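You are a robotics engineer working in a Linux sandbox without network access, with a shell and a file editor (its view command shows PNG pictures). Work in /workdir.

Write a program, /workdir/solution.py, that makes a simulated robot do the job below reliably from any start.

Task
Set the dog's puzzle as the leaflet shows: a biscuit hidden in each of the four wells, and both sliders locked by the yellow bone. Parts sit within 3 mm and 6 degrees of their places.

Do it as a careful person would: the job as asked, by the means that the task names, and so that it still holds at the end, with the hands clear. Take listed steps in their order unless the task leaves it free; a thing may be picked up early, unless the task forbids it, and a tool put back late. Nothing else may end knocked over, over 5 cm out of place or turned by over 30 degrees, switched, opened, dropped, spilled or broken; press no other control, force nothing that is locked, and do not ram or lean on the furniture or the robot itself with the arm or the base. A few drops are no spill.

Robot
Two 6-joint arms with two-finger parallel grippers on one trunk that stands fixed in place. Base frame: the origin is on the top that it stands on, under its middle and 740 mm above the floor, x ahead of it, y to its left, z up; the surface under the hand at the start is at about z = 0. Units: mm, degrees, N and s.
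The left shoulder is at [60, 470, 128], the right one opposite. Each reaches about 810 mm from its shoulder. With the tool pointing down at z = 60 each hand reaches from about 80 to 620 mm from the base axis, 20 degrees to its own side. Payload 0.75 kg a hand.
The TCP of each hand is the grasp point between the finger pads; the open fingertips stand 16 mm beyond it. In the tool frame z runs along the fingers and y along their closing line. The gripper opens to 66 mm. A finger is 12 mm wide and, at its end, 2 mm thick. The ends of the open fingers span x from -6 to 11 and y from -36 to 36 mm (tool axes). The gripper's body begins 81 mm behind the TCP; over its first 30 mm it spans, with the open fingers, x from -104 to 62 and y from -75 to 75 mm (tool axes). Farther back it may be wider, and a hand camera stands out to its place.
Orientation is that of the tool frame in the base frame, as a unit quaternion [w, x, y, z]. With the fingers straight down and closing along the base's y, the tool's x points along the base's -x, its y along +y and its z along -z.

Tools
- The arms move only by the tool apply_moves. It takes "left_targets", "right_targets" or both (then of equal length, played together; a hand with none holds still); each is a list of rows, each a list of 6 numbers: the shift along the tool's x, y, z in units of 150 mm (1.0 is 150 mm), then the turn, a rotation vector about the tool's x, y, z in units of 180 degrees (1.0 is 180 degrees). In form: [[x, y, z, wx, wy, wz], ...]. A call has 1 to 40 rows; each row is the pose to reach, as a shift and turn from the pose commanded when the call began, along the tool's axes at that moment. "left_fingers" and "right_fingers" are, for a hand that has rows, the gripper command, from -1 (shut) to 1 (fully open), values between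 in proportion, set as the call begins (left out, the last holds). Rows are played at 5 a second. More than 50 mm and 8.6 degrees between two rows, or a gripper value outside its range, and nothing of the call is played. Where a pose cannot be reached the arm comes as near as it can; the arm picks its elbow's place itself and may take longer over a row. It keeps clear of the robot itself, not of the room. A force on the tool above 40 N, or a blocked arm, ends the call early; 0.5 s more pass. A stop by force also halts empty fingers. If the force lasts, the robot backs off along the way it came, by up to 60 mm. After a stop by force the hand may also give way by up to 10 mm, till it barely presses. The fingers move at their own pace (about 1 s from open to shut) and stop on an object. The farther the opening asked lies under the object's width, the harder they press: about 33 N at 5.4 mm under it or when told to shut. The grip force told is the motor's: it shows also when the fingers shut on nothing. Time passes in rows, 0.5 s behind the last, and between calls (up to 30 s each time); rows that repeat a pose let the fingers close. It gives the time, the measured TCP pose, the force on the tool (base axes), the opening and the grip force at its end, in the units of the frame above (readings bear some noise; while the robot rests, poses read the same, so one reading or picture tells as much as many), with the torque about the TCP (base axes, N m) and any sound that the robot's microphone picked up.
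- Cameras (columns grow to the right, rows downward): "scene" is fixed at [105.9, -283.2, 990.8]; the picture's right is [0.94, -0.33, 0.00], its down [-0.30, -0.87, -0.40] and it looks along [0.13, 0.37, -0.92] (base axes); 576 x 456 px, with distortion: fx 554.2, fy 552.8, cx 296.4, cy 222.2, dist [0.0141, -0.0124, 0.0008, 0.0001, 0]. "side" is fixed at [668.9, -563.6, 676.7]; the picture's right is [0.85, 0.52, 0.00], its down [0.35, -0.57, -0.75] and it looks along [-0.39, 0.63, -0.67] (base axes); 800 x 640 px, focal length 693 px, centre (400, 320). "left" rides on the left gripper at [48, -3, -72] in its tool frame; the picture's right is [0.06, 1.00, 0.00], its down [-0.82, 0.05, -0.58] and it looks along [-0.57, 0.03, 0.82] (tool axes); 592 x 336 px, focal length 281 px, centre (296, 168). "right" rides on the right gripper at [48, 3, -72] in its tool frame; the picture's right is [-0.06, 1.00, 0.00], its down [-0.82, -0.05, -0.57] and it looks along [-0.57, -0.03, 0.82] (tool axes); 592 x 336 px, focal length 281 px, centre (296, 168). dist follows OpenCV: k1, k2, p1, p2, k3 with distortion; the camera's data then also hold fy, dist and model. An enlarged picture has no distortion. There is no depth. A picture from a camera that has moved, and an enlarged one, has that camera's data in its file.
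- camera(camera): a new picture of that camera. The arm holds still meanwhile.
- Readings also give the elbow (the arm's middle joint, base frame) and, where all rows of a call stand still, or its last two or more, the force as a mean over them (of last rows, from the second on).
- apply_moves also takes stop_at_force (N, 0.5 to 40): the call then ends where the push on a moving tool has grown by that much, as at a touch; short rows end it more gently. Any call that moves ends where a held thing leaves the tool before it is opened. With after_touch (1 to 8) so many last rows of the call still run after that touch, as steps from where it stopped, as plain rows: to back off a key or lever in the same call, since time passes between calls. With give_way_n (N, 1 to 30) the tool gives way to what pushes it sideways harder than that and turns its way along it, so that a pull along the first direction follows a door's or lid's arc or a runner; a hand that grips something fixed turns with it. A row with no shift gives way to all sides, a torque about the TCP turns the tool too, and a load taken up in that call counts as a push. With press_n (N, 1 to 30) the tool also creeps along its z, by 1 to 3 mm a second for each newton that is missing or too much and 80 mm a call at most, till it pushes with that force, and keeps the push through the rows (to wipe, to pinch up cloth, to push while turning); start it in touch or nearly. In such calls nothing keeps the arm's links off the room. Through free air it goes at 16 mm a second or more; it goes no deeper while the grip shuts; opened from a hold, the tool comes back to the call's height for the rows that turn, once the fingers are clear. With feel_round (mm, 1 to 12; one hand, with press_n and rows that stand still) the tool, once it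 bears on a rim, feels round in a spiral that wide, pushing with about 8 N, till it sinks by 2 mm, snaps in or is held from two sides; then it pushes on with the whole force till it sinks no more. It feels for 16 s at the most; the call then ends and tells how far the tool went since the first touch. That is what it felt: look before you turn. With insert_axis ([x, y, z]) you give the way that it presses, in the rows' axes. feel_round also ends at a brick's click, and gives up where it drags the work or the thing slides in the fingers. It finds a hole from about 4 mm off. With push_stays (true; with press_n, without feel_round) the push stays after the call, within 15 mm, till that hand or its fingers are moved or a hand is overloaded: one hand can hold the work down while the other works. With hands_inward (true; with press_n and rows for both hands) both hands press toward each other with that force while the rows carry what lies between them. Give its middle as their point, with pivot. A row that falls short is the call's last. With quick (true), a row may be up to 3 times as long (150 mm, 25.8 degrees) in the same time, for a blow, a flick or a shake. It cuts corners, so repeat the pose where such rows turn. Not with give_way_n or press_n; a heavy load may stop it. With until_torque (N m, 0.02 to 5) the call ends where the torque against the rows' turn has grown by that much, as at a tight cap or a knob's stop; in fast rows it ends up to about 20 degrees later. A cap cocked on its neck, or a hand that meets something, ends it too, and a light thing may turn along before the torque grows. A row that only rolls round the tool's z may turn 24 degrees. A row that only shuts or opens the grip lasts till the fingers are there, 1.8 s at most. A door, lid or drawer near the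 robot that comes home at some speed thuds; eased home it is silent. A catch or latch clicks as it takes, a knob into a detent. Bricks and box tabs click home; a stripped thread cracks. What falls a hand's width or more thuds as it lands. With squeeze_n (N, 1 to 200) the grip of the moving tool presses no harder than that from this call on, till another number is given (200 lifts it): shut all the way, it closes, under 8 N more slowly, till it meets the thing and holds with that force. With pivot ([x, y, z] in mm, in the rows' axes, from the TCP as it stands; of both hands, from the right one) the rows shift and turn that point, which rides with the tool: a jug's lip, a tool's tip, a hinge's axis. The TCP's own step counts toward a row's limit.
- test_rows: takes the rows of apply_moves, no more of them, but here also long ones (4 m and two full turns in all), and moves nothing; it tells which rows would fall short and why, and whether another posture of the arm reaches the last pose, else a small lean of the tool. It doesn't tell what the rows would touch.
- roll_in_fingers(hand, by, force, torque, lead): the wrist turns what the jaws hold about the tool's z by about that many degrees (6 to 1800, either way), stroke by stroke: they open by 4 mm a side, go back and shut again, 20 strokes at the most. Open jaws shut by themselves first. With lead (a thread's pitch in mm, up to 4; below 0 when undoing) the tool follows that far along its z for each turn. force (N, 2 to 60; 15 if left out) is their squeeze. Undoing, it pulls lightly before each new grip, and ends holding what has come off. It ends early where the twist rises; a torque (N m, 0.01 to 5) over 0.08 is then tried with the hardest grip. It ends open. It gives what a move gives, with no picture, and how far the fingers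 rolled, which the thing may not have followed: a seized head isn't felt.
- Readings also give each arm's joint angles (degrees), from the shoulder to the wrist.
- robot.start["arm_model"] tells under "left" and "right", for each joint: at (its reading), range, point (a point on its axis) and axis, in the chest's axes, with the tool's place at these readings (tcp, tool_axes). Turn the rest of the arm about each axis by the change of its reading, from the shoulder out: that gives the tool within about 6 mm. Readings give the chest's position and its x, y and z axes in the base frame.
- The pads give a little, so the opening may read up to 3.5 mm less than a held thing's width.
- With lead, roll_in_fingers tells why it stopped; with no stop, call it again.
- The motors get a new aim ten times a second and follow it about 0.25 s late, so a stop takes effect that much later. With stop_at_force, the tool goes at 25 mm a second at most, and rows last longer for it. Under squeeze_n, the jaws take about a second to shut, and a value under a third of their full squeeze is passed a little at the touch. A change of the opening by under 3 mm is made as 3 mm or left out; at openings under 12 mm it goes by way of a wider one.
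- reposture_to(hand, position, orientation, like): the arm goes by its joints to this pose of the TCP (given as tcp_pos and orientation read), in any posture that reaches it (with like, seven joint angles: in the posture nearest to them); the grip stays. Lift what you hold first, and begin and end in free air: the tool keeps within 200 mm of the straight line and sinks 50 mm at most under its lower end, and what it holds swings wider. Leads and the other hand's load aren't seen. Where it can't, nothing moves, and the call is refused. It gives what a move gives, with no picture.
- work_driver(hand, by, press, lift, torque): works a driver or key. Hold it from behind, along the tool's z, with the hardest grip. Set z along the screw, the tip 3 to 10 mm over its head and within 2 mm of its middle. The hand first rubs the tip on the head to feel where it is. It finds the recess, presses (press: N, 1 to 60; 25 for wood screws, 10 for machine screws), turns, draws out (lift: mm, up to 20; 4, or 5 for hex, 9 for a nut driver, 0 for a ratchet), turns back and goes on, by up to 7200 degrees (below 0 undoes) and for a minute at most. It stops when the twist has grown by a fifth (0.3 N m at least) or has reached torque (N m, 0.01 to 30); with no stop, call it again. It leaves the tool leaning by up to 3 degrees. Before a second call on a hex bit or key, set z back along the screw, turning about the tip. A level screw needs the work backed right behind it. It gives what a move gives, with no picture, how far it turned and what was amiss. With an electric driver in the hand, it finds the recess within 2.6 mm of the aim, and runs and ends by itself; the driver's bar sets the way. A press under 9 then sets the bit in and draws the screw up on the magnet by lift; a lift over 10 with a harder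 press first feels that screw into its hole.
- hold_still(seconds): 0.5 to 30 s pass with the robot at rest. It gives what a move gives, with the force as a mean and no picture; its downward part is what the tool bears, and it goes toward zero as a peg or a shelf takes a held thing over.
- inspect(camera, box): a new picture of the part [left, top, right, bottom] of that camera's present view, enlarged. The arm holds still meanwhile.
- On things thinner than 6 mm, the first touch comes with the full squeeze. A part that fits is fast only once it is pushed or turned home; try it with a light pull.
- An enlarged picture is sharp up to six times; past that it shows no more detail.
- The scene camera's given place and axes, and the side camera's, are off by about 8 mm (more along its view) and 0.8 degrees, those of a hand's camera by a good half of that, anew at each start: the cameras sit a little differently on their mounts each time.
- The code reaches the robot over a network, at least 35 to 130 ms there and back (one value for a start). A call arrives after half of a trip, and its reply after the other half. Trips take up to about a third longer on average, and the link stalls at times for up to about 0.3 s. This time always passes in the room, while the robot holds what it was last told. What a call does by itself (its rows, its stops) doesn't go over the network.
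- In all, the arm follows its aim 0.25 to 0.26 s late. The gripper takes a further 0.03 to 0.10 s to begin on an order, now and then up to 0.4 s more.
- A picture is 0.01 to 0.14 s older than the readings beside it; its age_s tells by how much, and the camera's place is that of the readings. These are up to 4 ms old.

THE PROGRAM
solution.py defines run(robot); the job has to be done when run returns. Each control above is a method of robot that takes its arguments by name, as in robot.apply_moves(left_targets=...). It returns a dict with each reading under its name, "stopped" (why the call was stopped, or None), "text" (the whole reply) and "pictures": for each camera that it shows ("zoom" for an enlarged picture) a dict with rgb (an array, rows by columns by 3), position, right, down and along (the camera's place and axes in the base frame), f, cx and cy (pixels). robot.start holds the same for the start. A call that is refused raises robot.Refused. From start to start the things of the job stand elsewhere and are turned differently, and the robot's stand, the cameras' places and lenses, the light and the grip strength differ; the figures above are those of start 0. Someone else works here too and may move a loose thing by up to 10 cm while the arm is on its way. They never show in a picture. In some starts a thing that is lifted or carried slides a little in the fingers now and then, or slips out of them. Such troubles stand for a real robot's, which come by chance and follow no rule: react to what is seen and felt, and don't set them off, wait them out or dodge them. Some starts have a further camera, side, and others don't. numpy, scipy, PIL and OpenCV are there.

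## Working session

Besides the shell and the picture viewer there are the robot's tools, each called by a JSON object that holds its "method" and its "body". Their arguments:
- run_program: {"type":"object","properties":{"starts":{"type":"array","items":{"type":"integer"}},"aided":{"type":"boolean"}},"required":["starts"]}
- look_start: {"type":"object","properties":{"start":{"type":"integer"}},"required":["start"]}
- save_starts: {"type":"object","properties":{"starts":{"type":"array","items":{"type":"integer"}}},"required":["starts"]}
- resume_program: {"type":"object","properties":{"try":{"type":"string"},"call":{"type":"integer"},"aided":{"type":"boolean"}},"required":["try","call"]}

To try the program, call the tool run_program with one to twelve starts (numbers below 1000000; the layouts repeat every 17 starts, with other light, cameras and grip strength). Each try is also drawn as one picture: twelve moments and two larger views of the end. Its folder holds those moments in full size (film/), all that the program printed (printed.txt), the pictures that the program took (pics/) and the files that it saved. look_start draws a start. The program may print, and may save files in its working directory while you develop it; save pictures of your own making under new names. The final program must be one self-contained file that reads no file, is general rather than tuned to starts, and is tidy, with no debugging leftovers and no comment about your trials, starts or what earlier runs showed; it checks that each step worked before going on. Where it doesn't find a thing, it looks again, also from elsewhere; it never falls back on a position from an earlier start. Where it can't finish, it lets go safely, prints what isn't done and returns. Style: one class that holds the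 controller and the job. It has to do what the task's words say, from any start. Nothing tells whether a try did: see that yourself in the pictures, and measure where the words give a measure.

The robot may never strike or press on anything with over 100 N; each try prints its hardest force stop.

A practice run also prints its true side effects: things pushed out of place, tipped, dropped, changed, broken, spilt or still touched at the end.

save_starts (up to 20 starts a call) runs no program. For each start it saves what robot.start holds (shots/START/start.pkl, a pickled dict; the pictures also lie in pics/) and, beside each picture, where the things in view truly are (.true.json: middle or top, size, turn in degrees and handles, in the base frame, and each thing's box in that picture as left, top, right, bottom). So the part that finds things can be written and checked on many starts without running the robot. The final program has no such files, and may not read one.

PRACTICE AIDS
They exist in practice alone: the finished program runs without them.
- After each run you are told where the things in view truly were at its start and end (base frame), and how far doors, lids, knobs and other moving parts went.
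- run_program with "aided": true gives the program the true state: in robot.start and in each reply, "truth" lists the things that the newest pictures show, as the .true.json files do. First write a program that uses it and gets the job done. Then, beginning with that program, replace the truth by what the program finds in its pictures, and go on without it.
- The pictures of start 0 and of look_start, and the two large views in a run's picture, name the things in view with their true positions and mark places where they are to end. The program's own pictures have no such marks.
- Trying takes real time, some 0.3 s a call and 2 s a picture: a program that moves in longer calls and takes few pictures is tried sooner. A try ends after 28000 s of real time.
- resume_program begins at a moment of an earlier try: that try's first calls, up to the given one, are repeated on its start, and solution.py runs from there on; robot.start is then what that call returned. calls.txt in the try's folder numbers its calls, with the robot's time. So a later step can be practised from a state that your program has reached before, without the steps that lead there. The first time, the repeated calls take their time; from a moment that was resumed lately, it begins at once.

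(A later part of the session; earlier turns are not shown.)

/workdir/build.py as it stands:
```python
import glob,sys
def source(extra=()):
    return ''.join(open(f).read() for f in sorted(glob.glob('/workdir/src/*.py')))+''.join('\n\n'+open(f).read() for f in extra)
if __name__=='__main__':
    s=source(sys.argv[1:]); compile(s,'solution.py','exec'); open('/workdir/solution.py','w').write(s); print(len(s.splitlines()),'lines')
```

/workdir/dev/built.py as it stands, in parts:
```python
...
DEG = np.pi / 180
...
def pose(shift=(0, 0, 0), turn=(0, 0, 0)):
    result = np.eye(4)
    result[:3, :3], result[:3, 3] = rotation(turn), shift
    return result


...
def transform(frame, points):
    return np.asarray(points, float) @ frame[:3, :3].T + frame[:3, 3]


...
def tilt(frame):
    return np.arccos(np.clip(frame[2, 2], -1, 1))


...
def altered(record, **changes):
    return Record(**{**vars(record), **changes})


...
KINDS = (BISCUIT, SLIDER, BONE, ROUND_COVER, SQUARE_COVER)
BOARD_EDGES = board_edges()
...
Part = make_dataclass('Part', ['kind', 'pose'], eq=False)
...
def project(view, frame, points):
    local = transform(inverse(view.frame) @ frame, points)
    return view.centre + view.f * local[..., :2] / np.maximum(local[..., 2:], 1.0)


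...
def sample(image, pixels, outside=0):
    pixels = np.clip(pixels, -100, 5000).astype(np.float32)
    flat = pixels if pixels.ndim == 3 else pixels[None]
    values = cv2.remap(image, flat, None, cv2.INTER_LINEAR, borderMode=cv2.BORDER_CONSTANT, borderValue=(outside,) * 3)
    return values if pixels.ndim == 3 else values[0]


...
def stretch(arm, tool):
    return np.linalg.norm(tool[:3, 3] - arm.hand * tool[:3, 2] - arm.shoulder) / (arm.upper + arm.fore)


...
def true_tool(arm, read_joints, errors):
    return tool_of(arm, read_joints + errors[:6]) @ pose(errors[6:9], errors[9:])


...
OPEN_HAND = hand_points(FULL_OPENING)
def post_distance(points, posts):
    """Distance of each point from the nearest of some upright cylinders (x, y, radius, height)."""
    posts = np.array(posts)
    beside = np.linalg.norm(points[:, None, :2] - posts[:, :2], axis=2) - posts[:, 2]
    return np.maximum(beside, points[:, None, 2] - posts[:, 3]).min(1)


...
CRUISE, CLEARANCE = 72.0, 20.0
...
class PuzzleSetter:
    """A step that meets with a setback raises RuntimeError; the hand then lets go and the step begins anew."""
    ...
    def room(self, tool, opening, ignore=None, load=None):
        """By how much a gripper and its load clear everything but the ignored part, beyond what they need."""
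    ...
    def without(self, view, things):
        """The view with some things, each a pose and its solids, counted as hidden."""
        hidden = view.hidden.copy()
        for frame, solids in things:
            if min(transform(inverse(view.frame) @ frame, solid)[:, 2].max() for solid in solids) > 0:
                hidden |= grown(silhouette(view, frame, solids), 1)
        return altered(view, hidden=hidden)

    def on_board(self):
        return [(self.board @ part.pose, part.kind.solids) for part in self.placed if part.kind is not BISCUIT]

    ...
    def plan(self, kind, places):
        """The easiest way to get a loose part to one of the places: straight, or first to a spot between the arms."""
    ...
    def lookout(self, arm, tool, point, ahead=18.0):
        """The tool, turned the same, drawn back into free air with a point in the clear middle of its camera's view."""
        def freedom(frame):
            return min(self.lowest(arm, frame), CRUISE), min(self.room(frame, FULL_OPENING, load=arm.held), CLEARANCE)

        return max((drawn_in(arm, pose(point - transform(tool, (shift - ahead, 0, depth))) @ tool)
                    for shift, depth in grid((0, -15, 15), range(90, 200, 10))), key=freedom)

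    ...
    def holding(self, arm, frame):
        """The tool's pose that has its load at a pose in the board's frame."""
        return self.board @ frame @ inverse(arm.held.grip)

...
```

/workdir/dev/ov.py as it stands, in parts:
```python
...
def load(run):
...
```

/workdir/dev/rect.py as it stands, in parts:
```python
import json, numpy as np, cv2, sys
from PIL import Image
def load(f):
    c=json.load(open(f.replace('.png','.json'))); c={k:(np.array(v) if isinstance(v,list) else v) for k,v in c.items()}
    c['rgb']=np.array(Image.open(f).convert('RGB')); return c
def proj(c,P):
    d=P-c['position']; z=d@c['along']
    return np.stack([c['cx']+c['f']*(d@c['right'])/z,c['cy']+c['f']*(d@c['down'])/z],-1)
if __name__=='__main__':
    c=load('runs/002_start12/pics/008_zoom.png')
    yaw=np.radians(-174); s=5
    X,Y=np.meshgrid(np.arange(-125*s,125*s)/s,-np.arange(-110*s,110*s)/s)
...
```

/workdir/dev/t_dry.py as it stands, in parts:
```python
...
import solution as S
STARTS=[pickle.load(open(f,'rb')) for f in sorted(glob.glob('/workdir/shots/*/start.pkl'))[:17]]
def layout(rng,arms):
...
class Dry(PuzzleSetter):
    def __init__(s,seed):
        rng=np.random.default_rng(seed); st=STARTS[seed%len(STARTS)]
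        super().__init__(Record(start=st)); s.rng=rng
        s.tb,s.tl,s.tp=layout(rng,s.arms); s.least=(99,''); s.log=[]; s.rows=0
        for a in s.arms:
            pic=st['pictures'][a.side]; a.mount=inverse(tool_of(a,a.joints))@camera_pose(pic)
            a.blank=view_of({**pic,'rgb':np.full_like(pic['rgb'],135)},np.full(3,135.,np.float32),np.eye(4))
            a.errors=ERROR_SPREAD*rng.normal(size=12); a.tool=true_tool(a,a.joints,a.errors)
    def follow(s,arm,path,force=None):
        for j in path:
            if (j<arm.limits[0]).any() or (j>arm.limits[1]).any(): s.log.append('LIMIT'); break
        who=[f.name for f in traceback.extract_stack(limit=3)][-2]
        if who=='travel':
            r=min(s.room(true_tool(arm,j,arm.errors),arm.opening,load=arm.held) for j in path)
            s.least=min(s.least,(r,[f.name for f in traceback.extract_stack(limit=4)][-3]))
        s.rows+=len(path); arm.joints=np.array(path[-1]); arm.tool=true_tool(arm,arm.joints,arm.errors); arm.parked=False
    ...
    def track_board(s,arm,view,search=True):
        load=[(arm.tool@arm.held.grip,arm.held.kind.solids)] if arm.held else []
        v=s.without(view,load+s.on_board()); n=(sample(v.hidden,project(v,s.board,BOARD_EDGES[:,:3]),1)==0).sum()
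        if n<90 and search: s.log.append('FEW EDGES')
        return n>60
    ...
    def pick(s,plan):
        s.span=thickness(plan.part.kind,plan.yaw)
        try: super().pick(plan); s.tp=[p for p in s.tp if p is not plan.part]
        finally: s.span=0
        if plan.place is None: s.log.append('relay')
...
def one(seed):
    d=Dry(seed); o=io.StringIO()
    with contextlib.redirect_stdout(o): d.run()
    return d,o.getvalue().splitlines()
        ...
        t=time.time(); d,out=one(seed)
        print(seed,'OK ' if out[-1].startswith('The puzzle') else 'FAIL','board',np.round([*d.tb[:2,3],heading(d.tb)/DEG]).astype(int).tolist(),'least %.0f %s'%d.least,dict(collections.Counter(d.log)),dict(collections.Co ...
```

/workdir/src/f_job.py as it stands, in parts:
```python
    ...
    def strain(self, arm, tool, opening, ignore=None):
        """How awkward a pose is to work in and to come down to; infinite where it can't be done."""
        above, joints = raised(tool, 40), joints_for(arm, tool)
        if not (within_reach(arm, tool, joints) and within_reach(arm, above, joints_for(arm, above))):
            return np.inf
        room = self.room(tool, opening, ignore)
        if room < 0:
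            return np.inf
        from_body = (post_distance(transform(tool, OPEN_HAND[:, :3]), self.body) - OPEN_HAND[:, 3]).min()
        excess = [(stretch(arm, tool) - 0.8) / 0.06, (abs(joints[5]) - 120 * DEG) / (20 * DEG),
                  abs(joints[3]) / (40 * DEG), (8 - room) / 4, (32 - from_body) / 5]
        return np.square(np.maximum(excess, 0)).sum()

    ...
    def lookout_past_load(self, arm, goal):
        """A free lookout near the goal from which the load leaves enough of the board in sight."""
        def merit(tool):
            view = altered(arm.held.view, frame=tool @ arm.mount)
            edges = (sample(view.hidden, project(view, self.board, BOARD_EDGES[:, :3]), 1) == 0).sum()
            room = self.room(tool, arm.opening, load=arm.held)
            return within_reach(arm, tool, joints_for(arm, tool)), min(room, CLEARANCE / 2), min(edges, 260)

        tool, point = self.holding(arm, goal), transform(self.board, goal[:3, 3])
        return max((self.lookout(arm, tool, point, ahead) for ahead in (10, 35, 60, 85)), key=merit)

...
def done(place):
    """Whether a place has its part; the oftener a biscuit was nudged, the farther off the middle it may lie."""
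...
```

```bash
cd /workdir && cp -r src src_v9 && ls shots/0/pics | head -12 && python3 - <<'E'
import json,glob
t=json.load(open(sorted(glob.glob('/workdir/shots/0/pics/*scene*.true.json'))[0]))
print(type(t), (t if isinstance(t,list) else t.get('things'))[0])
E
python3 - <<'E'
p='/workdir/dev/t_dry.py'; s=open(p).read()
s=s.replace("STARTS=[pickle.load(open(f,'rb')) for f in sorted(glob.glob('/workdir/shots/*/start.pkl'))[:17]]",
"""import json
STARTS=[pickle.load(open(f'/workdir/shots/{n}/start.pkl','rb')) for n in range(17)]
def known(n):
    T={}
    for f in glob.glob(f'/workdir/shots/{n}/pics/*.true.json'):
        t=json.load(open(f)); t=t if isinstance(t,list) else t['things']
        for x in t: T[(x['name'],tuple(x['centre']))]=x
    P=lambda x:pose((*x['centre'][:2],0),Z*x['yaw']*DEG)
    board=next(P(x) for x in T.values() if 'board' in x['name'])
    leaf=next((P(x)@pose((0,-96.5,0)) for x in T.values() if 'leaflet' in x['name']),pose((-85,0,0),Z*np.pi/2))
    return board,leaf,[Part(k,P(x)) for k in KINDS for x in T.values() if k.name.split()[0] in x['name']]""")
s=s.replace("rng=np.random.default_rng(seed); st","rng=np.random.default_rng(seed); st").replace("s.tb,s.tl,s.tp=layout(rng,s.arms);","s.tb,s.tl,s.tp=known(seed%17) if seed>=17000 else layout(rng,s.arms); s.plans=[];")
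s=s.replace("        s.span=thickness","        s.plans.append(f'{plan.arm.side[0]}{plan.yaw/DEG:.0f}/{plan.lean/DEG:.0f}')\n        s.span=thickness")
s=s.replace("'%.0fs'%(time.time()-t),flush","'%.0fs'%(time.time()-t),' '.join(d.plans)*(seed>=17000),flush")
s=s.replace("if who=='travel':","if who=='travel' and 'align' not in [f.name for f in traceback.extract_stack(limit=4)]:")
s=s.replace("r=min(s.room(true_tool(arm,j,arm.errors),arm.opening,load=arm.held) for j in path)","r=min(s.room(true_tool(arm,j,arm.errors),arm.opening,load=arm.held) for j in path)")
open(p,'w').write(s)
E
cd dev; export OMP_NUM_THREADS=1 OPENBLAS_NUM_THREADS=1; python3 t_dry.py 17000 17017 > known_old.txt; cut -c1-200 known_old.txt
```

```text
000_left.json
000_left.png
000_left.true.json
000_right.json
000_right.png
000_right.true.json
000_scene.json
000_scene.png
000_scene.true.json
000_side.json
000_side.png
000_side.true.json
<class 'dict'> {'name': 'dog puzzle board', 'centre': [356.0, 23.0, 21.0], 'size': [210.0, 184.0, 42.0], 'yaw': -84.0, 'tilt': 0, 'foot_top_z': [0.0, 42.0], 'box': [312, 185, 416, 319]}
17000 OK  board [356, 23, -84] least 8 pick {} {} 4s l45/0 r150/10 l255/10 l210/20 l195/10 r150/20 r0/20 r210/30 l120/30
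17001 OK  board [352, 49, 12] least 9 inspect {} {} 4s r45/10 r45/20 r330/20 r75/30 l255/-20 r225/20 l270/10 l135/0 r45/30
17002 OK  board [350, 9, 170] least 9 pick {} {} 4s r45/0 r15/10 r285/20 r60/30 l135/10 r255/20 l90/-10 r0/20 r330/10
17003 OK  board [193, 9, 164] least 9 pick {} {} 5s l60/0 l225/0 l195/-10 l240/20 l210/0 r270/10 r270/10 r120/0 l300/-10
17004 OK  board [213, -97, -180] least 9 inspect {} {} 5s l135/10 l300/20 r90/30 l345/30 r330/0 l300/20 r90/-10 r105/0 l0/30
17005 OK  board [245, 10, 137] least 9 pick {} {} 5s l165/0 l15/0 l300/-10 l45/20 l210/20 r135/20 r270/10 r210/10 l255/0
17006 OK  board [235, -42, 28] least 9 push {} {} 5s l255/0 l150/0 l255/20 l0/20 r135/0 l255/20 r270/0 r45/0 l15/10
17007 OK  board [308, -64, -180] least 9 pick {} {} 5s l135/10 l30/20 r285/30 l75/20 r60/10 l120/20 r90/10 r240/0 l105/30
17008 OK  board [219, 12, -11] least 9 push {} {} 6s l345/0 l345/0 l120/0 l315/10 r330/0 l345/10 r180/0 r330/20 l75/10
17009 OK  board [368, -108, -82] least 10 pick {'relay': 2} {} 7s r330/0 r330/20 l105/30 l300/0 r270/0 r60/0 r60/30 r90/0 r150/20 l30/0 r330/0
17010 OK  board [217, -48, -92] least 10 pick {} {} 7s l285/0 l105/10 l255/-20 l255/-20 r120/-10 l15/10 r0/0 r285/10 l195/30
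17011 OK  board [285, 14, -120] least 9 pick {} {} 6s l165/0 l0/10 l120/10 l30/-20 l120/0 r0/10 r0/10 r300/20 l150/20
17012 OK  board [295, 9, -174] least 9 pick {} {} 5s l330/0 l60/10 l15/10 l255/20 l30/10 r60/10 r90/-20 r225/20 l105/20
17013 OK  board [331, -130, -94] least 10 pick {'relay': 1} {} 6s r330/0 r315/10 r195/20 l210/0 r180/0 r90/0 r330/30 r270/0 r225/10 r270/30
17014 OK  board [198, -43, -68] least 10 pick {} {} 6s r195/0 r210/0 r60/0 r60/10 l135/10 r60/-20 l90/0 l60/0 r225/0
17015 OK  board [246, 54, -36] least 10 push {} {} 5s r0/10 r30/10 r0/20 r195/20 l270/0 r300/10 l90/0 l150/0 r195/20
17016 OK  board [388, 234, -40] least 10 pick {'relay': 2} {} 8s l240/10 l105/20 l255/30 r240/-20 l300/0 l105/0 l330/30 l0/0 l315/0 r105/0 l165/0
```

```bash
cd /workdir && python3 - <<'E'
p='src/f_job.py'; s=open(p).read()
old='''        """How awkward a pose is to work in and to come down to; infinite where it can't be done."""'''
new='''        """How awkward a pose is to work in, to come down to and to draw back from; infinite where it can't be done."""'''
assert old in s; s=s.replace(old,new)
old='''        from_body = (post_distance(transform(tool, OPEN_HAND[:, :3]), self.body) - OPEN_HAND[:, 3]).min()
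        excess = [(stretch(arm, tool) - 0.8) / 0.06, (abs(joints[5]) - 120 * DEG) / (20 * DEG),
                  abs(joints[3]) / (40 * DEG), (8 - room) / 4, (32 - from_body) / 5]
'''
new='''        here, behind = ((post_distance(transform(tool, OPEN_HAND[:, :3] - Z * back), self.body) - OPEN_HAND[:, 3]).min()
                        for back in (0, 90))
        excess = [(stretch(arm, tool) - 0.8) / 0.06, (abs(joints[5]) - 120 * DEG) / (20 * DEG),
                  abs(joints[3]) / (40 * DEG), (8 - room) / 4, (32 - here) / 5, (20 - behind) / 4]
'''
assert old in s; s=s.replace(old,new); open(p,'w').write(s)
E
python3 build.py; cd dev; export OMP_NUM_THREADS=1 OPENBLAS_NUM_THREADS=1; (python3 t_dry.py 17000 17017 > known_new.txt & for s in 13 70 82 114 120 167 172 16 33 126 171; do python3 t_dry.py $s $((s+1)); done; wait); diff <(sed 's/ [0-9]*s / /' known_old.txt) <(sed 's/ [0-9]*s / /' known_new.txt) | cut -c1-200
```

```text
1782 lines
13 OK  board [191, 205, 175] least 10 pick {} {} 6s 
70 OK  board [266, 132, -64] least 8 inspect {'relay': 2} {} 8s 
82 OK  board [390, 183, -102] least 10 pick {'relay': 3} {} 8s 
114 OK  board [253, 239, 118] least 8 pick {'relay': 3} {} 8s 
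120 OK  board [265, 232, 52] least 9 push {'relay': 3} {} 9s 
167 OK  board [213, 103, 27] least 9 pick {} {} 6s 
172 OK  board [224, 210, 32] least 9 push {'relay': 4} {} 9s 
16 OK  board [250, 69, -33] least 9 inspect {} {} 6s 
33 OK  board [193, 151, 109] least 8 inspect {'relay': 2} {} 7s 
126 OK  board [191, 217, -156] least 9 push {'relay': 2} {} 7s 
171 OK  board [210, 146, 15] least 8 pick {'relay': 1} {} 6s 
```

```bash
cd /workdir/dev && python3 - <<'E'
p='t_dry.py'; s=open(p).read()
s=s.replace("s.log.append('FEW EDGES')","s.log.append(f'FEW EDGES {n} {[f.name for f in traceback.extract_stack(limit=4)][:3]} {arm.held and arm.held.kind.name}')")
open(p,'w').write(s)
E
export OMP_NUM_THREADS=1 OPENBLAS_NUM_THREADS=1; (timeout 1700 python3 t_dry.py 200 450 > dry_a.txt & timeout 1700 python3 t_dry.py 450 700 > dry_b.txt; wait); cat dry_a.txt dry_b.txt | wc -l; cat dry_a.txt dry_b.txt | grep -v "OK .* least [0-9]* [a-z_]* \({}\|{'relay': [0-9]}\) {} " | cut -c1-260
```

```text
Still running in the background as job /tmp/bash_jobs.1000/643f664857f3 (pid 10588).
```

```bash
cat /tmp/bash_jobs.1000/643f664857f3/stdout | head -60
```

```text
500
221 OK  board [230, -111, 54] least 8 inspect {"FEW EDGES 77 ['take_step', 'bring', 'carry'] round cover": 1} {} 6s 
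292 OK  board [336, 127, 83] least 8 pick {'relay': 3, "FEW EDGES 80 ['take_step', 'bring', 'carry'] square cover": 1} {} 6s 
301 OK  board [270, -72, -55] least 8 pick {"FEW EDGES 79 ['take_step', 'bring', 'carry'] square cover": 1} {} 5s 
323 OK  board [230, -127, -152] least 9 push {'relay': 1, "FEW EDGES 83 ['take_step', 'bring', 'carry'] round cover": 1} {} 5s 
340 OK  board [356, 69, 99] least 9 pick {"FEW EDGES 79 ['take_step', 'bring', 'carry'] square cover": 1} {} 5s 
380 OK  board [234, -140, 59] least 9 pick {'relay': 1, "FEW EDGES 77 ['take_step', 'bring', 'carry'] round cover": 1} {} 5s 
432 OK  board [322, 80, -139] least 8 inspect {"FEW EDGES 85 ['take_step', 'bring', 'carry'] round cover": 1} {} 4s 
444 OK  board [355, -106, 74] least 9 pick {'relay': 3, "FEW EDGES 77 ['take_step', 'bring', 'carry'] round cover": 1} {} 5s 
504 OK  board [193, -141, 34] least 9 push {'relay': 1, "FEW EDGES 77 ['take_step', 'bring', 'carry'] round cover": 1} {} 5s 
533 OK  board [257, 141, 123] least 8 pick {'relay': 1, "FEW EDGES 79 ['take_step', 'bring', 'carry'] square cover": 1} {} 5s 
569 OK  board [350, -82, 89] least 9 pick {'relay': 1, "FEW EDGES 75 ['take_step', 'bring', 'carry'] round cover": 1} {} 5s 
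582 OK  board [237, -87, -55] least 9 push {'relay': 1, "FEW EDGES 78 ['take_step', 'bring', 'carry'] square cover": 1} {} 5s 
585 OK  board [247, 234, 1] least 10 push {'relay': 2, "FEW EDGES 83 ['take_step', 'bring', 'carry'] round cover": 1} {} 5s 
590 OK  board [331, -48, 86] least 9 pick {"FEW EDGES 79 ['take_step', 'bring', 'carry'] round cover": 1} {} 4s 
628 OK  board [286, 139, -169] least 9 push {'relay': 1, "FEW EDGES 61 ['take_step', 'bring', 'carry'] square cover": 1} {} 5s 
652 OK  board [215, -105, 52] least 9 push {"FEW EDGES 77 ['take_step', 'bring', 'carry'] round cover": 1} {} 5s 
662 OK  board [199, -116, -39] least 9 push {'relay': 2, "FEW EDGES 77 ['take_step', 'bring', 'carry'] square cover": 1} {} 5s 
687 OK  board [215, 179, -63] least 8 pick {'relay': 1, "FEW EDGES 80 ['take_step', 'bring', 'carry'] square cover": 1} {} 5s 
```

```bash
cd /workdir/dev && grep -h -A6 "travel 28" ../runs/033_*/trace.txt ../runs/02[567]_*/trace.txt | grep -o "boardfit share [0-9.]* n [0-9]*" | awk '{print $5, $3}' | sort -n | head -12 | tr '\n' ';'; echo; cat > t_dry3.py <<'E'
from t_dry import *
old=PuzzleSetter.lookout_past_load; ims=[]
def new(s,arm,goal):
    r=old(s,arm,goal)
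    def count(tool):
        v=altered(arm.held.view,frame=tool@arm.mount); a=(sample(v.hidden,project(v,s.board,BOARD_EDGES[:,:3]),1)==0).sum()
        v=s.without(v,s.on_board()); return a,(sample(v.hidden,project(v,s.board,BOARD_EDGES[:,:3]),1)==0).sum(),v
    a,b,v=count(r)
    if b<100:
        tool,point=s.holding(arm,goal),transform(s.board,goal[:3,3])
        print(arm.held.kind.name,'chosen',a,b,'lean %.0f'%(180-tilt(tool)/DEG),[(ah,*count(t)[:2],round(s.room(t,arm.opening,load=arm.held)),round(stretch(arm,t),2)) for ah in (-40,10,35,60,85,110) for t in [s.lookout(arm,tool,point,ah)]],file=sys.stderr)
        im=np.dstack([200-v.hidden*120]*3).astype(np.uint8)
        for p in project(v,s.board,BOARD_EDGES[:,:3]): cv2.circle(im,tuple(np.clip(p,-999,999).astype(int).tolist()),1,(0,0,255),-1)
        ims.append(im)
    return r
PuzzleSetter.lookout_past_load=new
for seed in map(int,sys.argv[1:]): one(seed)
cv2.imwrite('few.png',np.vstack([np.hstack(ims[:2]),np.hstack(ims[2:4])]))
E
python3 t_dry3.py 221 292 628 569 301 2>&1 | sed 's/np.int64//g; s/np.float64//g' | cut -c1-330
```

```text
49 0.98;49 0.98;73 0.22;80 0.99;82 0.98;88 1.00;95 0.97;96 0.98;98 0.97;98 0.98;100 0.96;105 0.99;
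round cover chosen 282 69 lean 30 [(-40, (216), (80), 30, (0.87)), (10, (282), (69), 31, (0.79)), (35, (324), (110), 36, (0.75)), (60, (335), (159), 32, (0.71)), (85, (344), (196), 28, (0.67)), (110, (300), (186), 33, (0.63))]
square cover chosen 268 75 lean 10 [(-40, (336), (199), 27, (0.68)), (10, (247), (135), 31, (0.6)), (35, (207), (87), 36, (0.57)), (60, (213), (48), 32, (0.53)), (85, (268), (75), 37, (0.51)), (110, (342), (115), 33, (0.47))]
square cover chosen 262 49 lean 20 [(-40, (328), (187), 34, (0.92)), (10, (249), (116), 34, (0.83)), (35, (208), (54), 35, (0.79)), (60, (194), (12), 36, (0.75)), (85, (262), (49), 37, (0.71)), (110, (360), (121), 47, (0.67))]
round cover chosen 273 66 lean 30 [(-40, (217), (83), 30, (0.94)), (10, (273), (66), 31, (0.85)), (35, (313), (108), 36, (0.8)), (60, (330), (158), 32, (0.76)), (85, (343), (197), 28, (0.72)), (110, (289), (184), 33, (0.67))]
square cover chosen 267 78 lean 30 [(-40, (166), (89), 36, (0.89)), (10, (226), (81), 21, (0.8)), (35, (267), (78), 26, (0.76)), (60, (296), (94), 22, (0.72)), (85, (265), (97), 22, (0.67)), (110, (281), (126), 29, (0.63))]
```

View /workdir/dev/few.png

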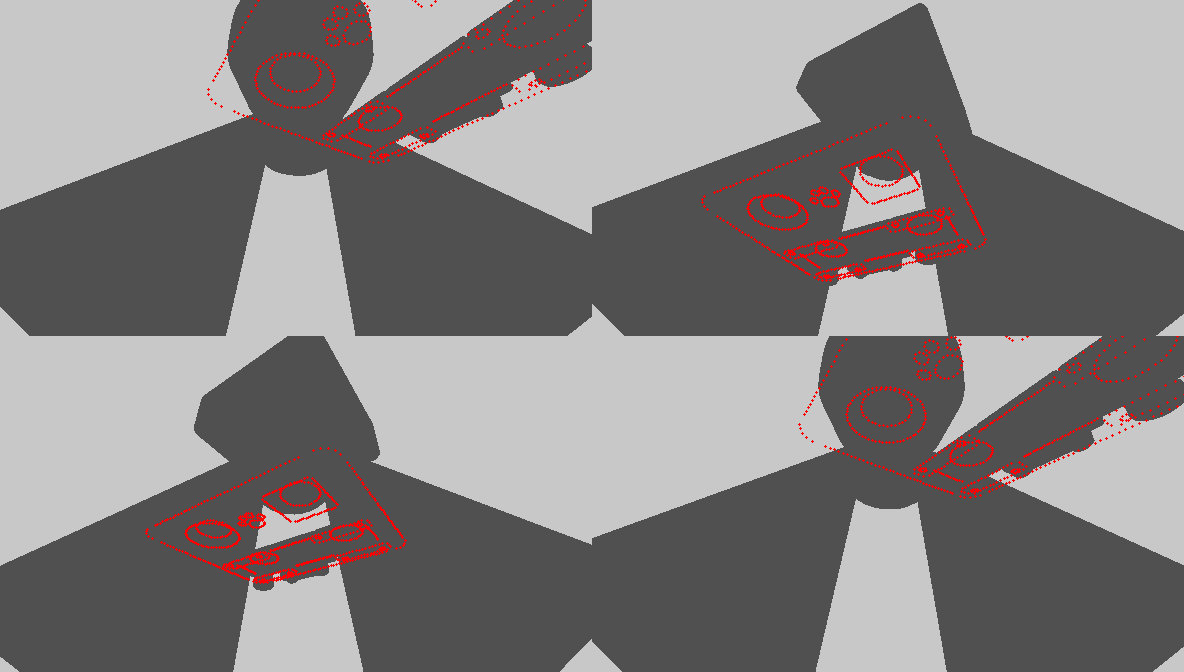

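```bash
cd /workdir && grep -l "boardfit share 0.98 n 49" runs/033_*/trace.txt runs/02[567]_*/trace.txt; python3 - <<'E'
p='src/f_job.py'; s=open(p).read()
old='''            view = altered(arm.held.view, frame=tool @ arm.mount)
'''
new='''            view = self.without(altered(arm.held.view, frame=tool @ arm.mount), self.on_board())
'''
assert old in s; s=s.replace(old,new)
old='min(room, CLEARANCE / 2), min(edges, 260)'; assert old in s; s=s.replace(old,'min(room, CLEARANCE / 2), min(edges, 230)')
old='for ahead in (10, 35, 60, 85))'; assert old in s; s=s.replace(old,'for ahead in (10, 35, -15, 60, -40, 85))')
open(p,'w').write(s)
E
python3 build.py; cd dev; sed -i 's/if n<90 and search/if n<115 and search/' t_dry.py; export OMP_NUM_THREADS=1 OPENBLAS_NUM_THREADS=1; (python3 t_dry.py 17000 17017 > known_new.txt & for s in 221 292 301 323 340 380 432 444 504 533 569 582 585 590 628 652 662 687; do python3 t_dry.py $s $((s+1)); done; wait); diff <(sed 's/ [0-9]*s / /' known_old.txt) <(sed 's/ [0-9]*s / /' known_new.txt) | cut -c1-200
```

```text
runs/033_start85/trace.txt
runs/033_start89/trace.txt
runs/033_start91/trace.txt
runs/026_start73/trace.txt
runs/026_start74/trace.txt
1782 lines
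221 OK  board [230, -111, 54] least 8 inspect {} {} 5s 
292 OK  board [336, 127, 83] least 8 pick {'relay': 3} {} 7s 
301 OK  board [270, -72, -55] least 8 pick {"FEW EDGES 102 ['take_step', 'bring', 'carry'] square cover": 1} {} 5s 
323 OK  board [230, -127, -152] least 9 push {'relay': 1} {} 6s 
340 OK  board [356, 69, 99] least 9 pick {} {} 5s 
380 OK  board [234, -140, 59] least 9 pick {'relay': 1} {} 5s 
432 OK  board [322, 80, -139] least 8 inspect {} {} 5s 
444 OK  board [355, -106, 74] least 9 pick {'relay': 3} {} 6s 
504 OK  board [193, -141, 34] least 9 push {'relay': 1} {} 6s 
533 OK  board [257, 141, 123] least 8 pick {'relay': 1} {} 6s 
569 OK  board [350, -82, 89] least 9 pick {'relay': 1} {} 5s 
582 OK  board [237, -87, -55] least 9 push {'relay': 1, "FEW EDGES 99 ['take_step', 'bring', 'carry'] square cover": 1} {} 5s 
585 OK  board [247, 234, 1] least 10 push {'relay': 2} {} 5s 
590 OK  board [331, -48, 86] least 9 pick {} {} 5s 
628 OK  board [286, 139, -169] least 9 push {'relay': 1} {} 5s 
652 OK  board [215, -105, 52] least 9 push {} {} 5s 
662 OK  board [199, -116, -39] least 9 push {'relay': 2} {} 5s 
687 OK  board [215, 179, -63] least 8 pick {'relay': 1} {} 6s 
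```

```bash
cd /workdir && python3 build.py dev/debug.py
```

```text
1894 lines
```

{"method": "run_program", "body": {"starts": [96,97,98,99,101,102,103,104,106,111,112,117], "aided": true}}

```text
start 96: the program ran to its end; ended at 271 s after 195 calls; force stops 7, the hardest at 48 N; side effects: none; picture: runs/034_start96/film.png
truly, at the start (base frame, mm): dog puzzle board middle [285.0, 15.0, 21.0], turned -120.0 degrees; dog biscuit middle [85.0, 170.0, 8.0], turned 136.0 degrees; dog biscuit middle [193.0, 369.0, 8.0], turned -57.0 degrees; dog biscuit middle [194.0, 233.0, 8.0], turned -75.0 degrees; dog biscuit middle [116.0, 240.0, 8.0], turned -156.0 degrees; blue slider middle [340.0, 221.0, 18.0], turned -79.0 degrees; blue slider middle [387.0, -339.0, 18.0], turned 51.0 degrees; yellow bone block middle [254.0, -234.0, 17.0], turned 140.0 degrees; red round cover middle [392.0, -176.0, 26.0], turned 95.0 degrees; green square cover middle [361.0, 305.0, 20.0], turned 160.0 degrees; leaflet middle [562.0, 11.0, 133.0], turned -87.0 degrees
truly, at the end (base frame, mm): dog puzzle board middle [285.0, 15.0, 21.0], turned -120.0 degrees; dog biscuit middle [85.0, 170.0, 8.0], turned 136.0 degrees; dog biscuit middle [193.0, 369.0, 8.0], turned -57.0 degrees; dog biscuit middle [194.0, 233.0, 8.0], turned -75.0 degrees; dog biscuit middle [116.0, 240.0, 8.0], turned -156.0 degrees; blue slider middle [340.0, 221.0, 18.0], turned -79.0 degrees; blue slider middle [387.0, -339.0, 18.0], turned 51.0 degrees; yellow bone block middle [254.0, -234.0, 17.0], turned 140.0 degrees; red round cover middle [392.0, -176.0, 26.0], turned 95.0 degrees; green square cover middle [361.0, 305.0, 20.0], turned 160.0 degrees
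Setback: the fingers missed the biscuit
Setback: the left hand was stopped: stopped in row 3 (left hand): the force on the tool passed its limit at 43 N (the readings are from after the stop); the commanded pose is now the measured one
Setback: the left hand was stopped: stopped in row 3 (left hand): the force on the tool passed its limit at 43 N (the readings are from after the stop); the commanded pose is now the measured one
Setback: the left hand was stopped: stopped in row 3 (left hand): the force on the tool passed its limit at 43 N (the readings are from after the stop); the commanded pose is now the measured one
Setback: the fingers missed the biscuit
Setback: the left hand was stopped: stopped in row 3 (left hand): the force on the tool passed its limit at 43 N (the readings are from after the stop); the commanded pose is now the measured one
Setback: the left hand was stopped: stopped in row 3 (left hand): the force on the tool passed its limit at 47 N (the readings are from after the stop); the commanded pose is now the measured one
Setback: the fingers missed the biscuit
Setback: the left hand was stopped: stopped in row 3 (left hand): the force on the tool passed its limit at 48 N (the readings are from after the stop); the commanded pose is now the measured one
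Setback: the left hand was stopped: stopped in row 3 (left hand): the force on the tool passed its limit at 43 N (the readings are from after the stop); the commanded pose is now the measured one
Not done: biscuit under the first slider, biscuit under the second slider, biscuit under the round cover, biscuit under the square cover, first slider, second slider, bone, round cover, square cover.
 195  271.3 END cpu 23

start 97: the program ran to its end; ended at 600 s after 445 calls; force stops 0; side effects: none; picture: runs/034_start97/film.png
truly, at the start (base frame, mm): dog puzzle board middle [295.0, 9.0, 21.0], turned -174.0 degrees; dog biscuit middle [180.0, 155.0, 8.0], turned -140.0 degrees; dog biscuit middle [254.0, 338.0, 8.0], turned -41.0 degrees; dog biscuit middle [251.0, 205.0, 8.0], turned -80.0 degrees; dog biscuit middle [289.0, 280.0, 8.0], turned 64.0 degrees; blue slider middle [505.0, 149.0, 18.0], turned -60.0 degrees; blue slider middle [253.0, -388.0, 18.0], turned -45.0 degrees; yellow bone block middle [286.0, -164.0, 17.0], turned 7.0 degrees; red round cover middle [485.0, -65.0, 26.0], turned 178.0 degrees; green square cover middle [416.0, 348.0, 20.0], turned -142.0 degrees; leaflet middle [673.0, -35.0, 133.0], turned -88.0 degrees
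truly, at the end (base frame, mm): dog puzzle board middle [291.0, 6.0, 21.0], turned -173.0 degrees; dog biscuit middle [349.0, -32.0, 17.0], turned -119.0 degrees; dog biscuit middle [343.0, 54.0, 17.0], turned -82.0 degrees; dog biscuit middle [234.0, 41.0, 17.0], turned -52.0 degrees; dog biscuit middle [245.0, -44.0, 17.0], turned 69.0 degrees; blue slider middle [342.0, 52.0, 47.0], turned 7.0 degrees; blue slider middle [231.0, 40.0, 47.0], turned -174.0 degrees; yellow bone block middle [287.0, 46.0, 46.0], turned -174.0 degrees; red round cover middle [348.0, -34.0, 55.0], turned -176.0 degrees; green square cover middle [244.0, -45.0, 49.0], turned -173.0 degrees
The puzzle is set.
 445  600.0 END cpu 23

start 98: the program ran to its end; ended at 608 s after 455 calls; force stops 0; side effects: none; picture: runs/034_start98/film.png
truly, at the start (base frame, mm): dog puzzle board middle [331.0, -130.0, 21.0], turned -94.0 degrees; dog biscuit middle [212.0, 79.0, 8.0], turned -113.0 degrees; dog biscuit middle [144.0, 50.0, 8.0], turned 153.0 degrees; dog biscuit middle [166.0, -25.0, 8.0], turned 37.0 degrees; dog biscuit middle [250.0, 286.0, 8.0], turned -1.0 degrees; blue slider middle [498.0, 14.0, 18.0], turned 82.0 degrees; blue slider middle [367.0, -310.0, 18.0], turned -156.0 degrees; yellow bone block middle [250.0, -350.0, 17.0], turned 14.0 degrees; red round cover middle [501.0, -265.0, 26.0], turned -178.0 degrees; green square cover middle [365.0, 98.0, 20.0], turned 153.0 degrees; leaflet middle [658.0, -146.0, 133.0], turned -88.0 degrees
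truly, at the end (base frame, mm): dog puzzle board middle [330.0, -130.0, 21.0], turned -94.0 degrees; dog biscuit middle [373.0, -185.0, 17.0], turned -151.0 degrees; dog biscuit middle [287.0, -183.0, 17.0], turned 49.0 degrees; dog biscuit middle [379.0, -81.0, 17.0], turned -107.0 degrees; blue slider middle [287.0, -183.0, 47.0], turned 86.0 degrees; blue slider middle [294.0, -71.0, 47.0], turned -94.0 degrees; yellow bone block middle [289.0, -128.0, 46.0], turned 86.0 degrees; red round cover middle [379.0, -81.0, 55.0], turned -151.0 degrees; green square cover middle [372.0, -186.0, 49.0], turned 176.0 degrees
Setback: the slider is no longer where it was
The puzzle is set.
 455  608.2 END cpu 26

start 99: the program ran to its end; ended at 737 s after 521 calls; force stops 0; side effects: none; picture: runs/034_start99/film.png
truly, at the start (base frame, mm): dog puzzle board middle [198.0, -43.0, 21.0], turned -68.0 degrees; dog biscuit middle [391.0, -233.0, 8.0], turned 11.0 degrees; dog biscuit middle [299.0, -287.0, 8.0], turned -135.0 degrees; dog biscuit middle [233.0, -246.0, 8.0], turned -146.0 degrees; dog biscuit middle [181.0, -260.0, 8.0], turned 92.0 degrees; blue slider middle [16.0, -127.0, 18.0], turned -115.0 degrees; blue slider middle [145.0, 278.0, 18.0], turned 90.0 degrees; yellow bone block middle [276.0, 218.0, 17.0], turned 164.0 degrees; red round cover middle [21.0, 234.0, 26.0], turned -73.0 degrees; green square cover middle [111.0, -249.0, 20.0], turned -113.0 degrees
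truly, at the end (base frame, mm): dog puzzle board middle [195.0, -35.0, 21.0], turned -70.0 degrees; dog biscuit middle [221.0, 30.0, 17.0], turned 27.0 degrees; dog biscuit middle [256.0, -68.0, 17.0], turned 170.0 degrees; dog biscuit middle [139.0, 3.0, 17.0], turned 64.0 degrees; dog biscuit middle [177.0, -100.0, 17.0], turned 97.0 degrees; blue slider middle [177.0, -101.0, 47.0], turned -70.0 degrees; blue slider middle [139.0, 4.0, 47.0], turned 110.0 degrees; yellow bone block middle [158.0, -47.0, 46.0], turned 110.0 degrees; red round cover middle [220.0, 30.0, 55.0], turned -174.0 degrees; green square cover middle [256.0, -69.0, 49.0], turned -160.0 degrees
The puzzle is set.
 521  736.9 END cpu 26

start 101: the program ran to its end; ended at 645 s after 442 calls; force stops 0; side effects: none; picture: runs/034_start101/film.png
truly, at the start (base frame, mm): dog puzzle board middle [388.0, 234.0, 21.0], turned -40.0 degrees; dog biscuit middle [320.0, 28.0, 8.0], turned 47.0 degrees; dog biscuit middle [383.0, -62.0, 8.0], turned 52.0 degrees; dog biscuit middle [165.0, -92.0, 8.0], turned 159.0 degrees; dog biscuit middle [7.0, -116.0, 8.0], turned 15.0 degrees; blue slider middle [79.0, -105.0, 18.0], turned -135.0 degrees; blue slider middle [128.0, 210.0, 18.0], turned -107.0 degrees; yellow bone block middle [11.0, 284.0, 17.0], turned 123.0 degrees; red round cover middle [232.0, 28.0, 26.0], turned 85.0 degrees; green square cover middle [1.0, -221.0, 20.0], turned 117.0 degrees
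truly, at the end (base frame, mm): dog puzzle board middle [387.0, 234.0, 21.0], turned -40.0 degrees; dog biscuit middle [404.0, 169.0, 17.0], turned -7.0 degrees; dog biscuit middle [376.0, 304.0, 17.0], turned 83.0 degrees; dog biscuit middle [319.0, 241.0, 17.0], turned 106.0 degrees; dog biscuit middle [456.0, 238.0, 17.0], turned -24.0 degrees; blue slider middle [404.0, 167.0, 47.0], turned -40.0 degrees; blue slider middle [319.0, 240.0, 47.0], turned -40.0 degrees; yellow bone block middle [360.0, 204.0, 46.0], turned -40.0 degrees; red round cover middle [376.0, 303.0, 55.0], turned -48.0 degrees; green square cover middle [456.0, 237.0, 49.0], turned 50.0 degrees
The puzzle is set.
 442  644.8 END cpu 26

start 102: the program ran to its end; ended at 591 s after 423 calls; force stops 0; side effects: none; picture: runs/034_start102/film.png
truly, at the start (base frame, mm): dog puzzle board middle [356.0, 23.0, 21.0], turned -84.0 degrees; dog biscuit middle [188.0, 38.0, 8.0], turned -76.0 degrees; dog biscuit middle [165.0, 224.0, 8.0], turned 82.0 degrees; dog biscuit middle [162.0, 106.0, 8.0], turned 42.0 degrees; dog biscuit middle [262.0, 236.0, 8.0], turned 154.0 degrees; blue slider middle [369.0, 212.0, 18.0], turned 172.0 degrees; blue slider middle [378.0, -181.0, 18.0], turned -9.0 degrees; yellow bone block middle [193.0, -121.0, 17.0], turned 39.0 degrees; red round cover middle [471.0, -257.0, 26.0], turned 173.0 degrees; green square cover middle [506.0, 126.0, 20.0], turned -180.0 degrees; leaflet middle [645.0, 67.0, 133.0], turned -90.0 degrees
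truly, at the end (base frame, mm): dog puzzle board middle [352.0, 23.0, 21.0], turned -85.0 degrees; dog biscuit middle [316.0, -35.0, 17.0], turned -128.0 degrees; dog biscuit middle [394.0, 77.0, 17.0], turned 105.0 degrees; dog biscuit middle [401.0, -26.0, 17.0], turned 4.0 degrees; dog biscuit middle [310.0, 75.0, 17.0], turned 152.0 degrees; blue slider middle [308.0, 75.0, 47.0], turned 95.0 degrees; blue slider middle [316.0, -37.0, 47.0], turned 95.0 degrees; yellow bone block middle [311.0, 18.0, 46.0], turned 95.0 degrees; red round cover middle [393.0, 77.0, 55.0], turned -166.0 degrees; green square cover middle [401.0, -25.0, 49.0], turned -175.0 degrees
The puzzle is set.
 423  590.8 END cpu 23

start 103: the program ran to its end; ended at 714 s after 548 calls; force stops 0; side effects: none; picture: runs/034_start103/film.png
truly, at the start (base frame, mm): dog puzzle board middle [352.0, 49.0, 21.0], turned 12.0 degrees; dog biscuit middle [307.0, -190.0, 8.0], turned 6.0 degrees; dog biscuit middle [252.0, -252.0, 8.0], turned -2.0 degrees; dog biscuit middle [-1.0, -146.0, 8.0], turned 12.0 degrees; dog biscuit middle [4.0, -205.0, 8.0], turned 139.0 degrees; blue slider middle [108.0, -156.0, 18.0], turned 151.0 degrees; blue slider middle [82.0, 304.0, 18.0], turned 2.0 degrees; yellow bone block middle [198.0, 274.0, 17.0], turned 87.0 degrees; red round cover middle [151.0, 90.0, 26.0], turned 155.0 degrees; green square cover middle [378.0, -195.0, 20.0], turned -8.0 degrees
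truly, at the end (base frame, mm): dog puzzle board middle [352.0, 48.0, 21.0], turned 12.0 degrees; dog biscuit middle [414.0, 19.0, 17.0], turned 46.0 degrees; dog biscuit middle [291.0, 82.0, 17.0], turned 30.0 degrees; dog biscuit middle [393.0, 103.0, 17.0], turned -109.0 degrees; blue slider middle [414.0, 21.0, 47.0], turned 12.0 degrees; blue slider middle [305.0, -2.0, 47.0], turned -168.0 degrees; yellow bone block middle [359.0, 9.0, 46.0], turned 12.0 degrees; red round cover middle [291.0, 83.0, 55.0], turned 168.0 degrees; green square cover middle [393.0, 103.0, 49.0], turned 12.0 degrees
Setback: the biscuit is not where it was
Setback: the slider is no longer where it was
The puzzle is set.
 548  713.6 END cpu 31

start 104: the program ran to its end; ended at 685 s after 514 calls; force stops 0; side effects: none; picture: runs/034_start104/film.png
truly, at the start (base frame, mm): dog puzzle board middle [350.0, 9.0, 21.0], turned 170.0 degrees; dog biscuit middle [374.0, -197.0, 8.0], turned -108.0 degrees; dog biscuit middle [214.0, -271.0, 8.0], turned 128.0 degrees; dog biscuit middle [157.0, -223.0, 8.0], turned 46.0 degrees; dog biscuit middle [4.0, -251.0, 8.0], turned 93.0 degrees; blue slider middle [47.0, -135.0, 18.0], turned -99.0 degrees; blue slider middle [-5.0, 225.0, 18.0], turned -141.0 degrees; yellow bone block middle [352.0, 239.0, 17.0], turned -126.0 degrees; red round cover middle [135.0, -29.0, 26.0], turned 115.0 degrees; green square cover middle [219.0, -164.0, 20.0], turned 78.0 degrees
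truly, at the end (base frame, mm): dog puzzle board middle [349.0, 12.0, 21.0], turned 171.0 degrees; dog biscuit middle [300.0, 60.0, 17.0], turned -88.0 degrees; dog biscuit middle [393.0, -42.0, 17.0], turned 131.0 degrees; dog biscuit middle [409.0, 41.0, 17.0], turned 51.0 degrees; dog biscuit middle [291.0, -26.0, 17.0], turned 94.0 degrees; blue slider middle [300.0, 60.0, 47.0], turned 171.0 degrees; blue slider middle [410.0, 43.0, 47.0], turned -9.0 degrees; yellow bone block middle [355.0, 52.0, 46.0], turned -9.0 degrees; red round cover middle [392.0, -42.0, 55.0], turned 47.0 degrees; green square cover middle [289.0, -26.0, 49.0], turned 81.0 degrees
The puzzle is set.
 514  685.4 END cpu 23

start 106: the program ran to its end; ended at 606 s after 457 calls; force stops 0; side effects: none; picture: runs/034_start106/film.png
truly, at the start (base frame, mm): dog puzzle board middle [213.0, -97.0, 21.0], turned -180.0 degrees; dog biscuit middle [355.0, 61.0, 8.0], turned 12.0 degrees; dog biscuit middle [285.0, 185.0, 8.0], turned 50.0 degrees; dog biscuit middle [432.0, 24.0, 8.0], turned -33.0 degrees; dog biscuit middle [388.0, 210.0, 8.0], turned -165.0 degrees; blue slider middle [463.0, 124.0, 18.0], turned -3.0 degrees; blue slider middle [340.0, -245.0, 18.0], turned 166.0 degrees; yellow bone block middle [132.0, -323.0, 17.0], turned -28.0 degrees; red round cover middle [242.0, -277.0, 26.0], turned 33.0 degrees; green square cover middle [316.0, 308.0, 20.0], turned -15.0 degrees; leaflet middle [631.0, -97.0, 133.0], turned -90.0 degrees
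truly, at the end (base frame, mm): dog puzzle board middle [210.0, -97.0, 21.0], turned -179.0 degrees; dog biscuit middle [155.0, -56.0, 17.0], turned -12.0 degrees; dog biscuit middle [159.0, -144.0, 17.0], turned 106.0 degrees; dog biscuit middle [263.0, -141.0, 17.0], turned -13.0 degrees; dog biscuit middle [266.0, -55.0, 17.0], turned 165.0 degrees; blue slider middle [154.0, -57.0, 47.0], turned 1.0 degrees; blue slider middle [266.0, -56.0, 47.0], turned -179.0 degrees; yellow bone block middle [209.0, -57.0, 46.0], turned 1.0 degrees; red round cover middle [263.0, -143.0, 55.0], turned 66.0 degrees; green square cover middle [158.0, -142.0, 49.0], turned 1.0 degrees
The puzzle is set.
 457  605.9 END cpu 24

start 111: the program ran to its end; ended at 742 s after 536 calls; force stops 0; side effects: none; picture: runs/034_start111/film.png
truly, at the start (base frame, mm): dog puzzle board middle [369.0, -108.0, 21.0], turned -82.0 degrees; dog biscuit middle [175.0, -35.0, 8.0], turned 164.0 degrees; dog biscuit middle [244.0, 60.0, 8.0], turned 101.0 degrees; dog biscuit middle [443.0, 80.0, 8.0], turned -125.0 degrees; dog biscuit middle [336.0, 221.0, 8.0], turned -55.0 degrees; blue slider middle [377.0, 89.0, 18.0], turned 0.0 degrees; blue slider middle [347.0, -320.0, 18.0], turned 90.0 degrees; yellow bone block middle [458.0, -429.0, 17.0], turned -22.0 degrees; red round cover middle [160.0, -248.0, 26.0], turned -90.0 degrees; green square cover middle [357.0, 294.0, 20.0], turned -133.0 degrees; leaflet middle [640.0, -10.0, 133.0], turned -76.0 degrees
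truly, at the end (base frame, mm): dog puzzle board middle [367.0, -110.0, 21.0], turned -82.0 degrees; dog biscuit middle [334.0, -171.0, 17.0], turned 99.0 degrees; dog biscuit middle [319.0, -61.0, 17.0], turned 45.0 degrees; dog biscuit middle [404.0, -52.0, 17.0], turned -147.0 degrees; dog biscuit middle [418.0, -155.0, 17.0], turned 149.0 degrees; blue slider middle [335.0, -171.0, 47.0], turned 98.0 degrees; blue slider middle [319.0, -60.0, 47.0], turned 98.0 degrees; yellow bone block middle [328.0, -115.0, 46.0], turned 97.0 degrees; red round cover middle [405.0, -53.0, 55.0], turned -98.0 degrees; green square cover middle [419.0, -157.0, 49.0], turned 98.0 degrees
Setback: the slider needs another grip
Setback: the bone is not where it was
The puzzle is set.
 536  742.0 END cpu 25

start 112: the program ran to its end; ended at 616 s after 427 calls; force stops 0; side effects: none; picture: runs/034_start112/film.png
truly, at the start (base frame, mm): dog puzzle board middle [217.0, -48.0, 21.0], turned -92.0 degrees; dog biscuit middle [-5.0, 223.0, 8.0], turned 141.0 degrees; dog biscuit middle [141.0, 304.0, 8.0], turned 40.0 degrees; dog biscuit middle [72.0, 88.0, 8.0], turned 164.0 degrees; dog biscuit middle [234.0, 221.0, 8.0], turned 138.0 degrees; blue slider middle [233.0, 134.0, 18.0], turned 179.0 degrees; blue slider middle [108.0, -309.0, 18.0], turned -42.0 degrees; yellow bone block middle [16.0, -172.0, 17.0], turned 152.0 degrees; red round cover middle [284.0, -230.0, 26.0], turned 115.0 degrees; green square cover middle [219.0, 340.0, 20.0], turned 50.0 degrees; leaflet middle [511.0, -137.0, 133.0], turned -86.0 degrees
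truly, at the end (base frame, mm): dog puzzle board middle [217.0, -47.0, 21.0], turned -92.0 degrees; dog biscuit middle [180.0, 10.0, 17.0], turned 141.0 degrees; dog biscuit middle [261.0, -101.0, 17.0], turned 178.0 degrees; dog biscuit middle [174.0, -101.0, 17.0], turned -93.0 degrees; dog biscuit middle [264.0, 2.0, 17.0], turned 116.0 degrees; blue slider middle [174.0, -102.0, 47.0], turned -92.0 degrees; blue slider middle [180.0, 10.0, 47.0], turned -92.0 degrees; yellow bone block middle [177.0, -47.0, 46.0], turned -92.0 degrees; red round cover middle [265.0, 2.0, 55.0], turned 128.0 degrees; green square cover middle [260.0, -100.0, 49.0], turned 88.0 degrees
The puzzle is set.
 427  615.5 END cpu 23

start 117: the program ran to its end; ended at 628 s after 443 calls; force stops 0; side effects: none; picture: runs/034_start117/film.png
truly, at the start (base frame, mm): dog puzzle board middle [246.0, 54.0, 21.0], turned -36.0 degrees; dog biscuit middle [222.0, -210.0, 8.0], turned -140.0 degrees; dog biscuit middle [162.0, -281.0, 8.0], turned 70.0 degrees; dog biscuit middle [190.0, -144.0, 8.0], turned 51.0 degrees; dog biscuit middle [58.0, -171.0, 8.0], turned 90.0 degrees; blue slider middle [-30.0, -194.0, 18.0], turned 163.0 degrees; blue slider middle [46.0, 226.0, 18.0], turned 39.0 degrees; yellow bone block middle [261.0, 304.0, 17.0], turned -119.0 degrees; red round cover middle [151.0, 267.0, 26.0], turned 142.0 degrees; green square cover middle [358.0, -135.0, 20.0], turned -100.0 degrees
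truly, at the end (base frame, mm): dog puzzle board middle [246.0, 54.0, 21.0], turned -36.0 degrees; dog biscuit middle [178.0, 54.0, 17.0], turned -154.0 degrees; dog biscuit middle [268.0, -10.0, 17.0], turned 48.0 degrees; blue slider middle [268.0, -12.0, 47.0], turned 144.0 degrees; blue slider middle [177.0, 54.0, 47.0], turned -36.0 degrees; yellow bone block middle [222.0, 23.0, 46.0], turned 144.0 degrees; red round cover middle [231.0, 122.0, 55.0], turned -133.0 degrees; green square cover middle [315.0, 59.0, 49.0], turned -126.0 degrees
The puzzle is set.
 443  628.3 END cpu 24
```

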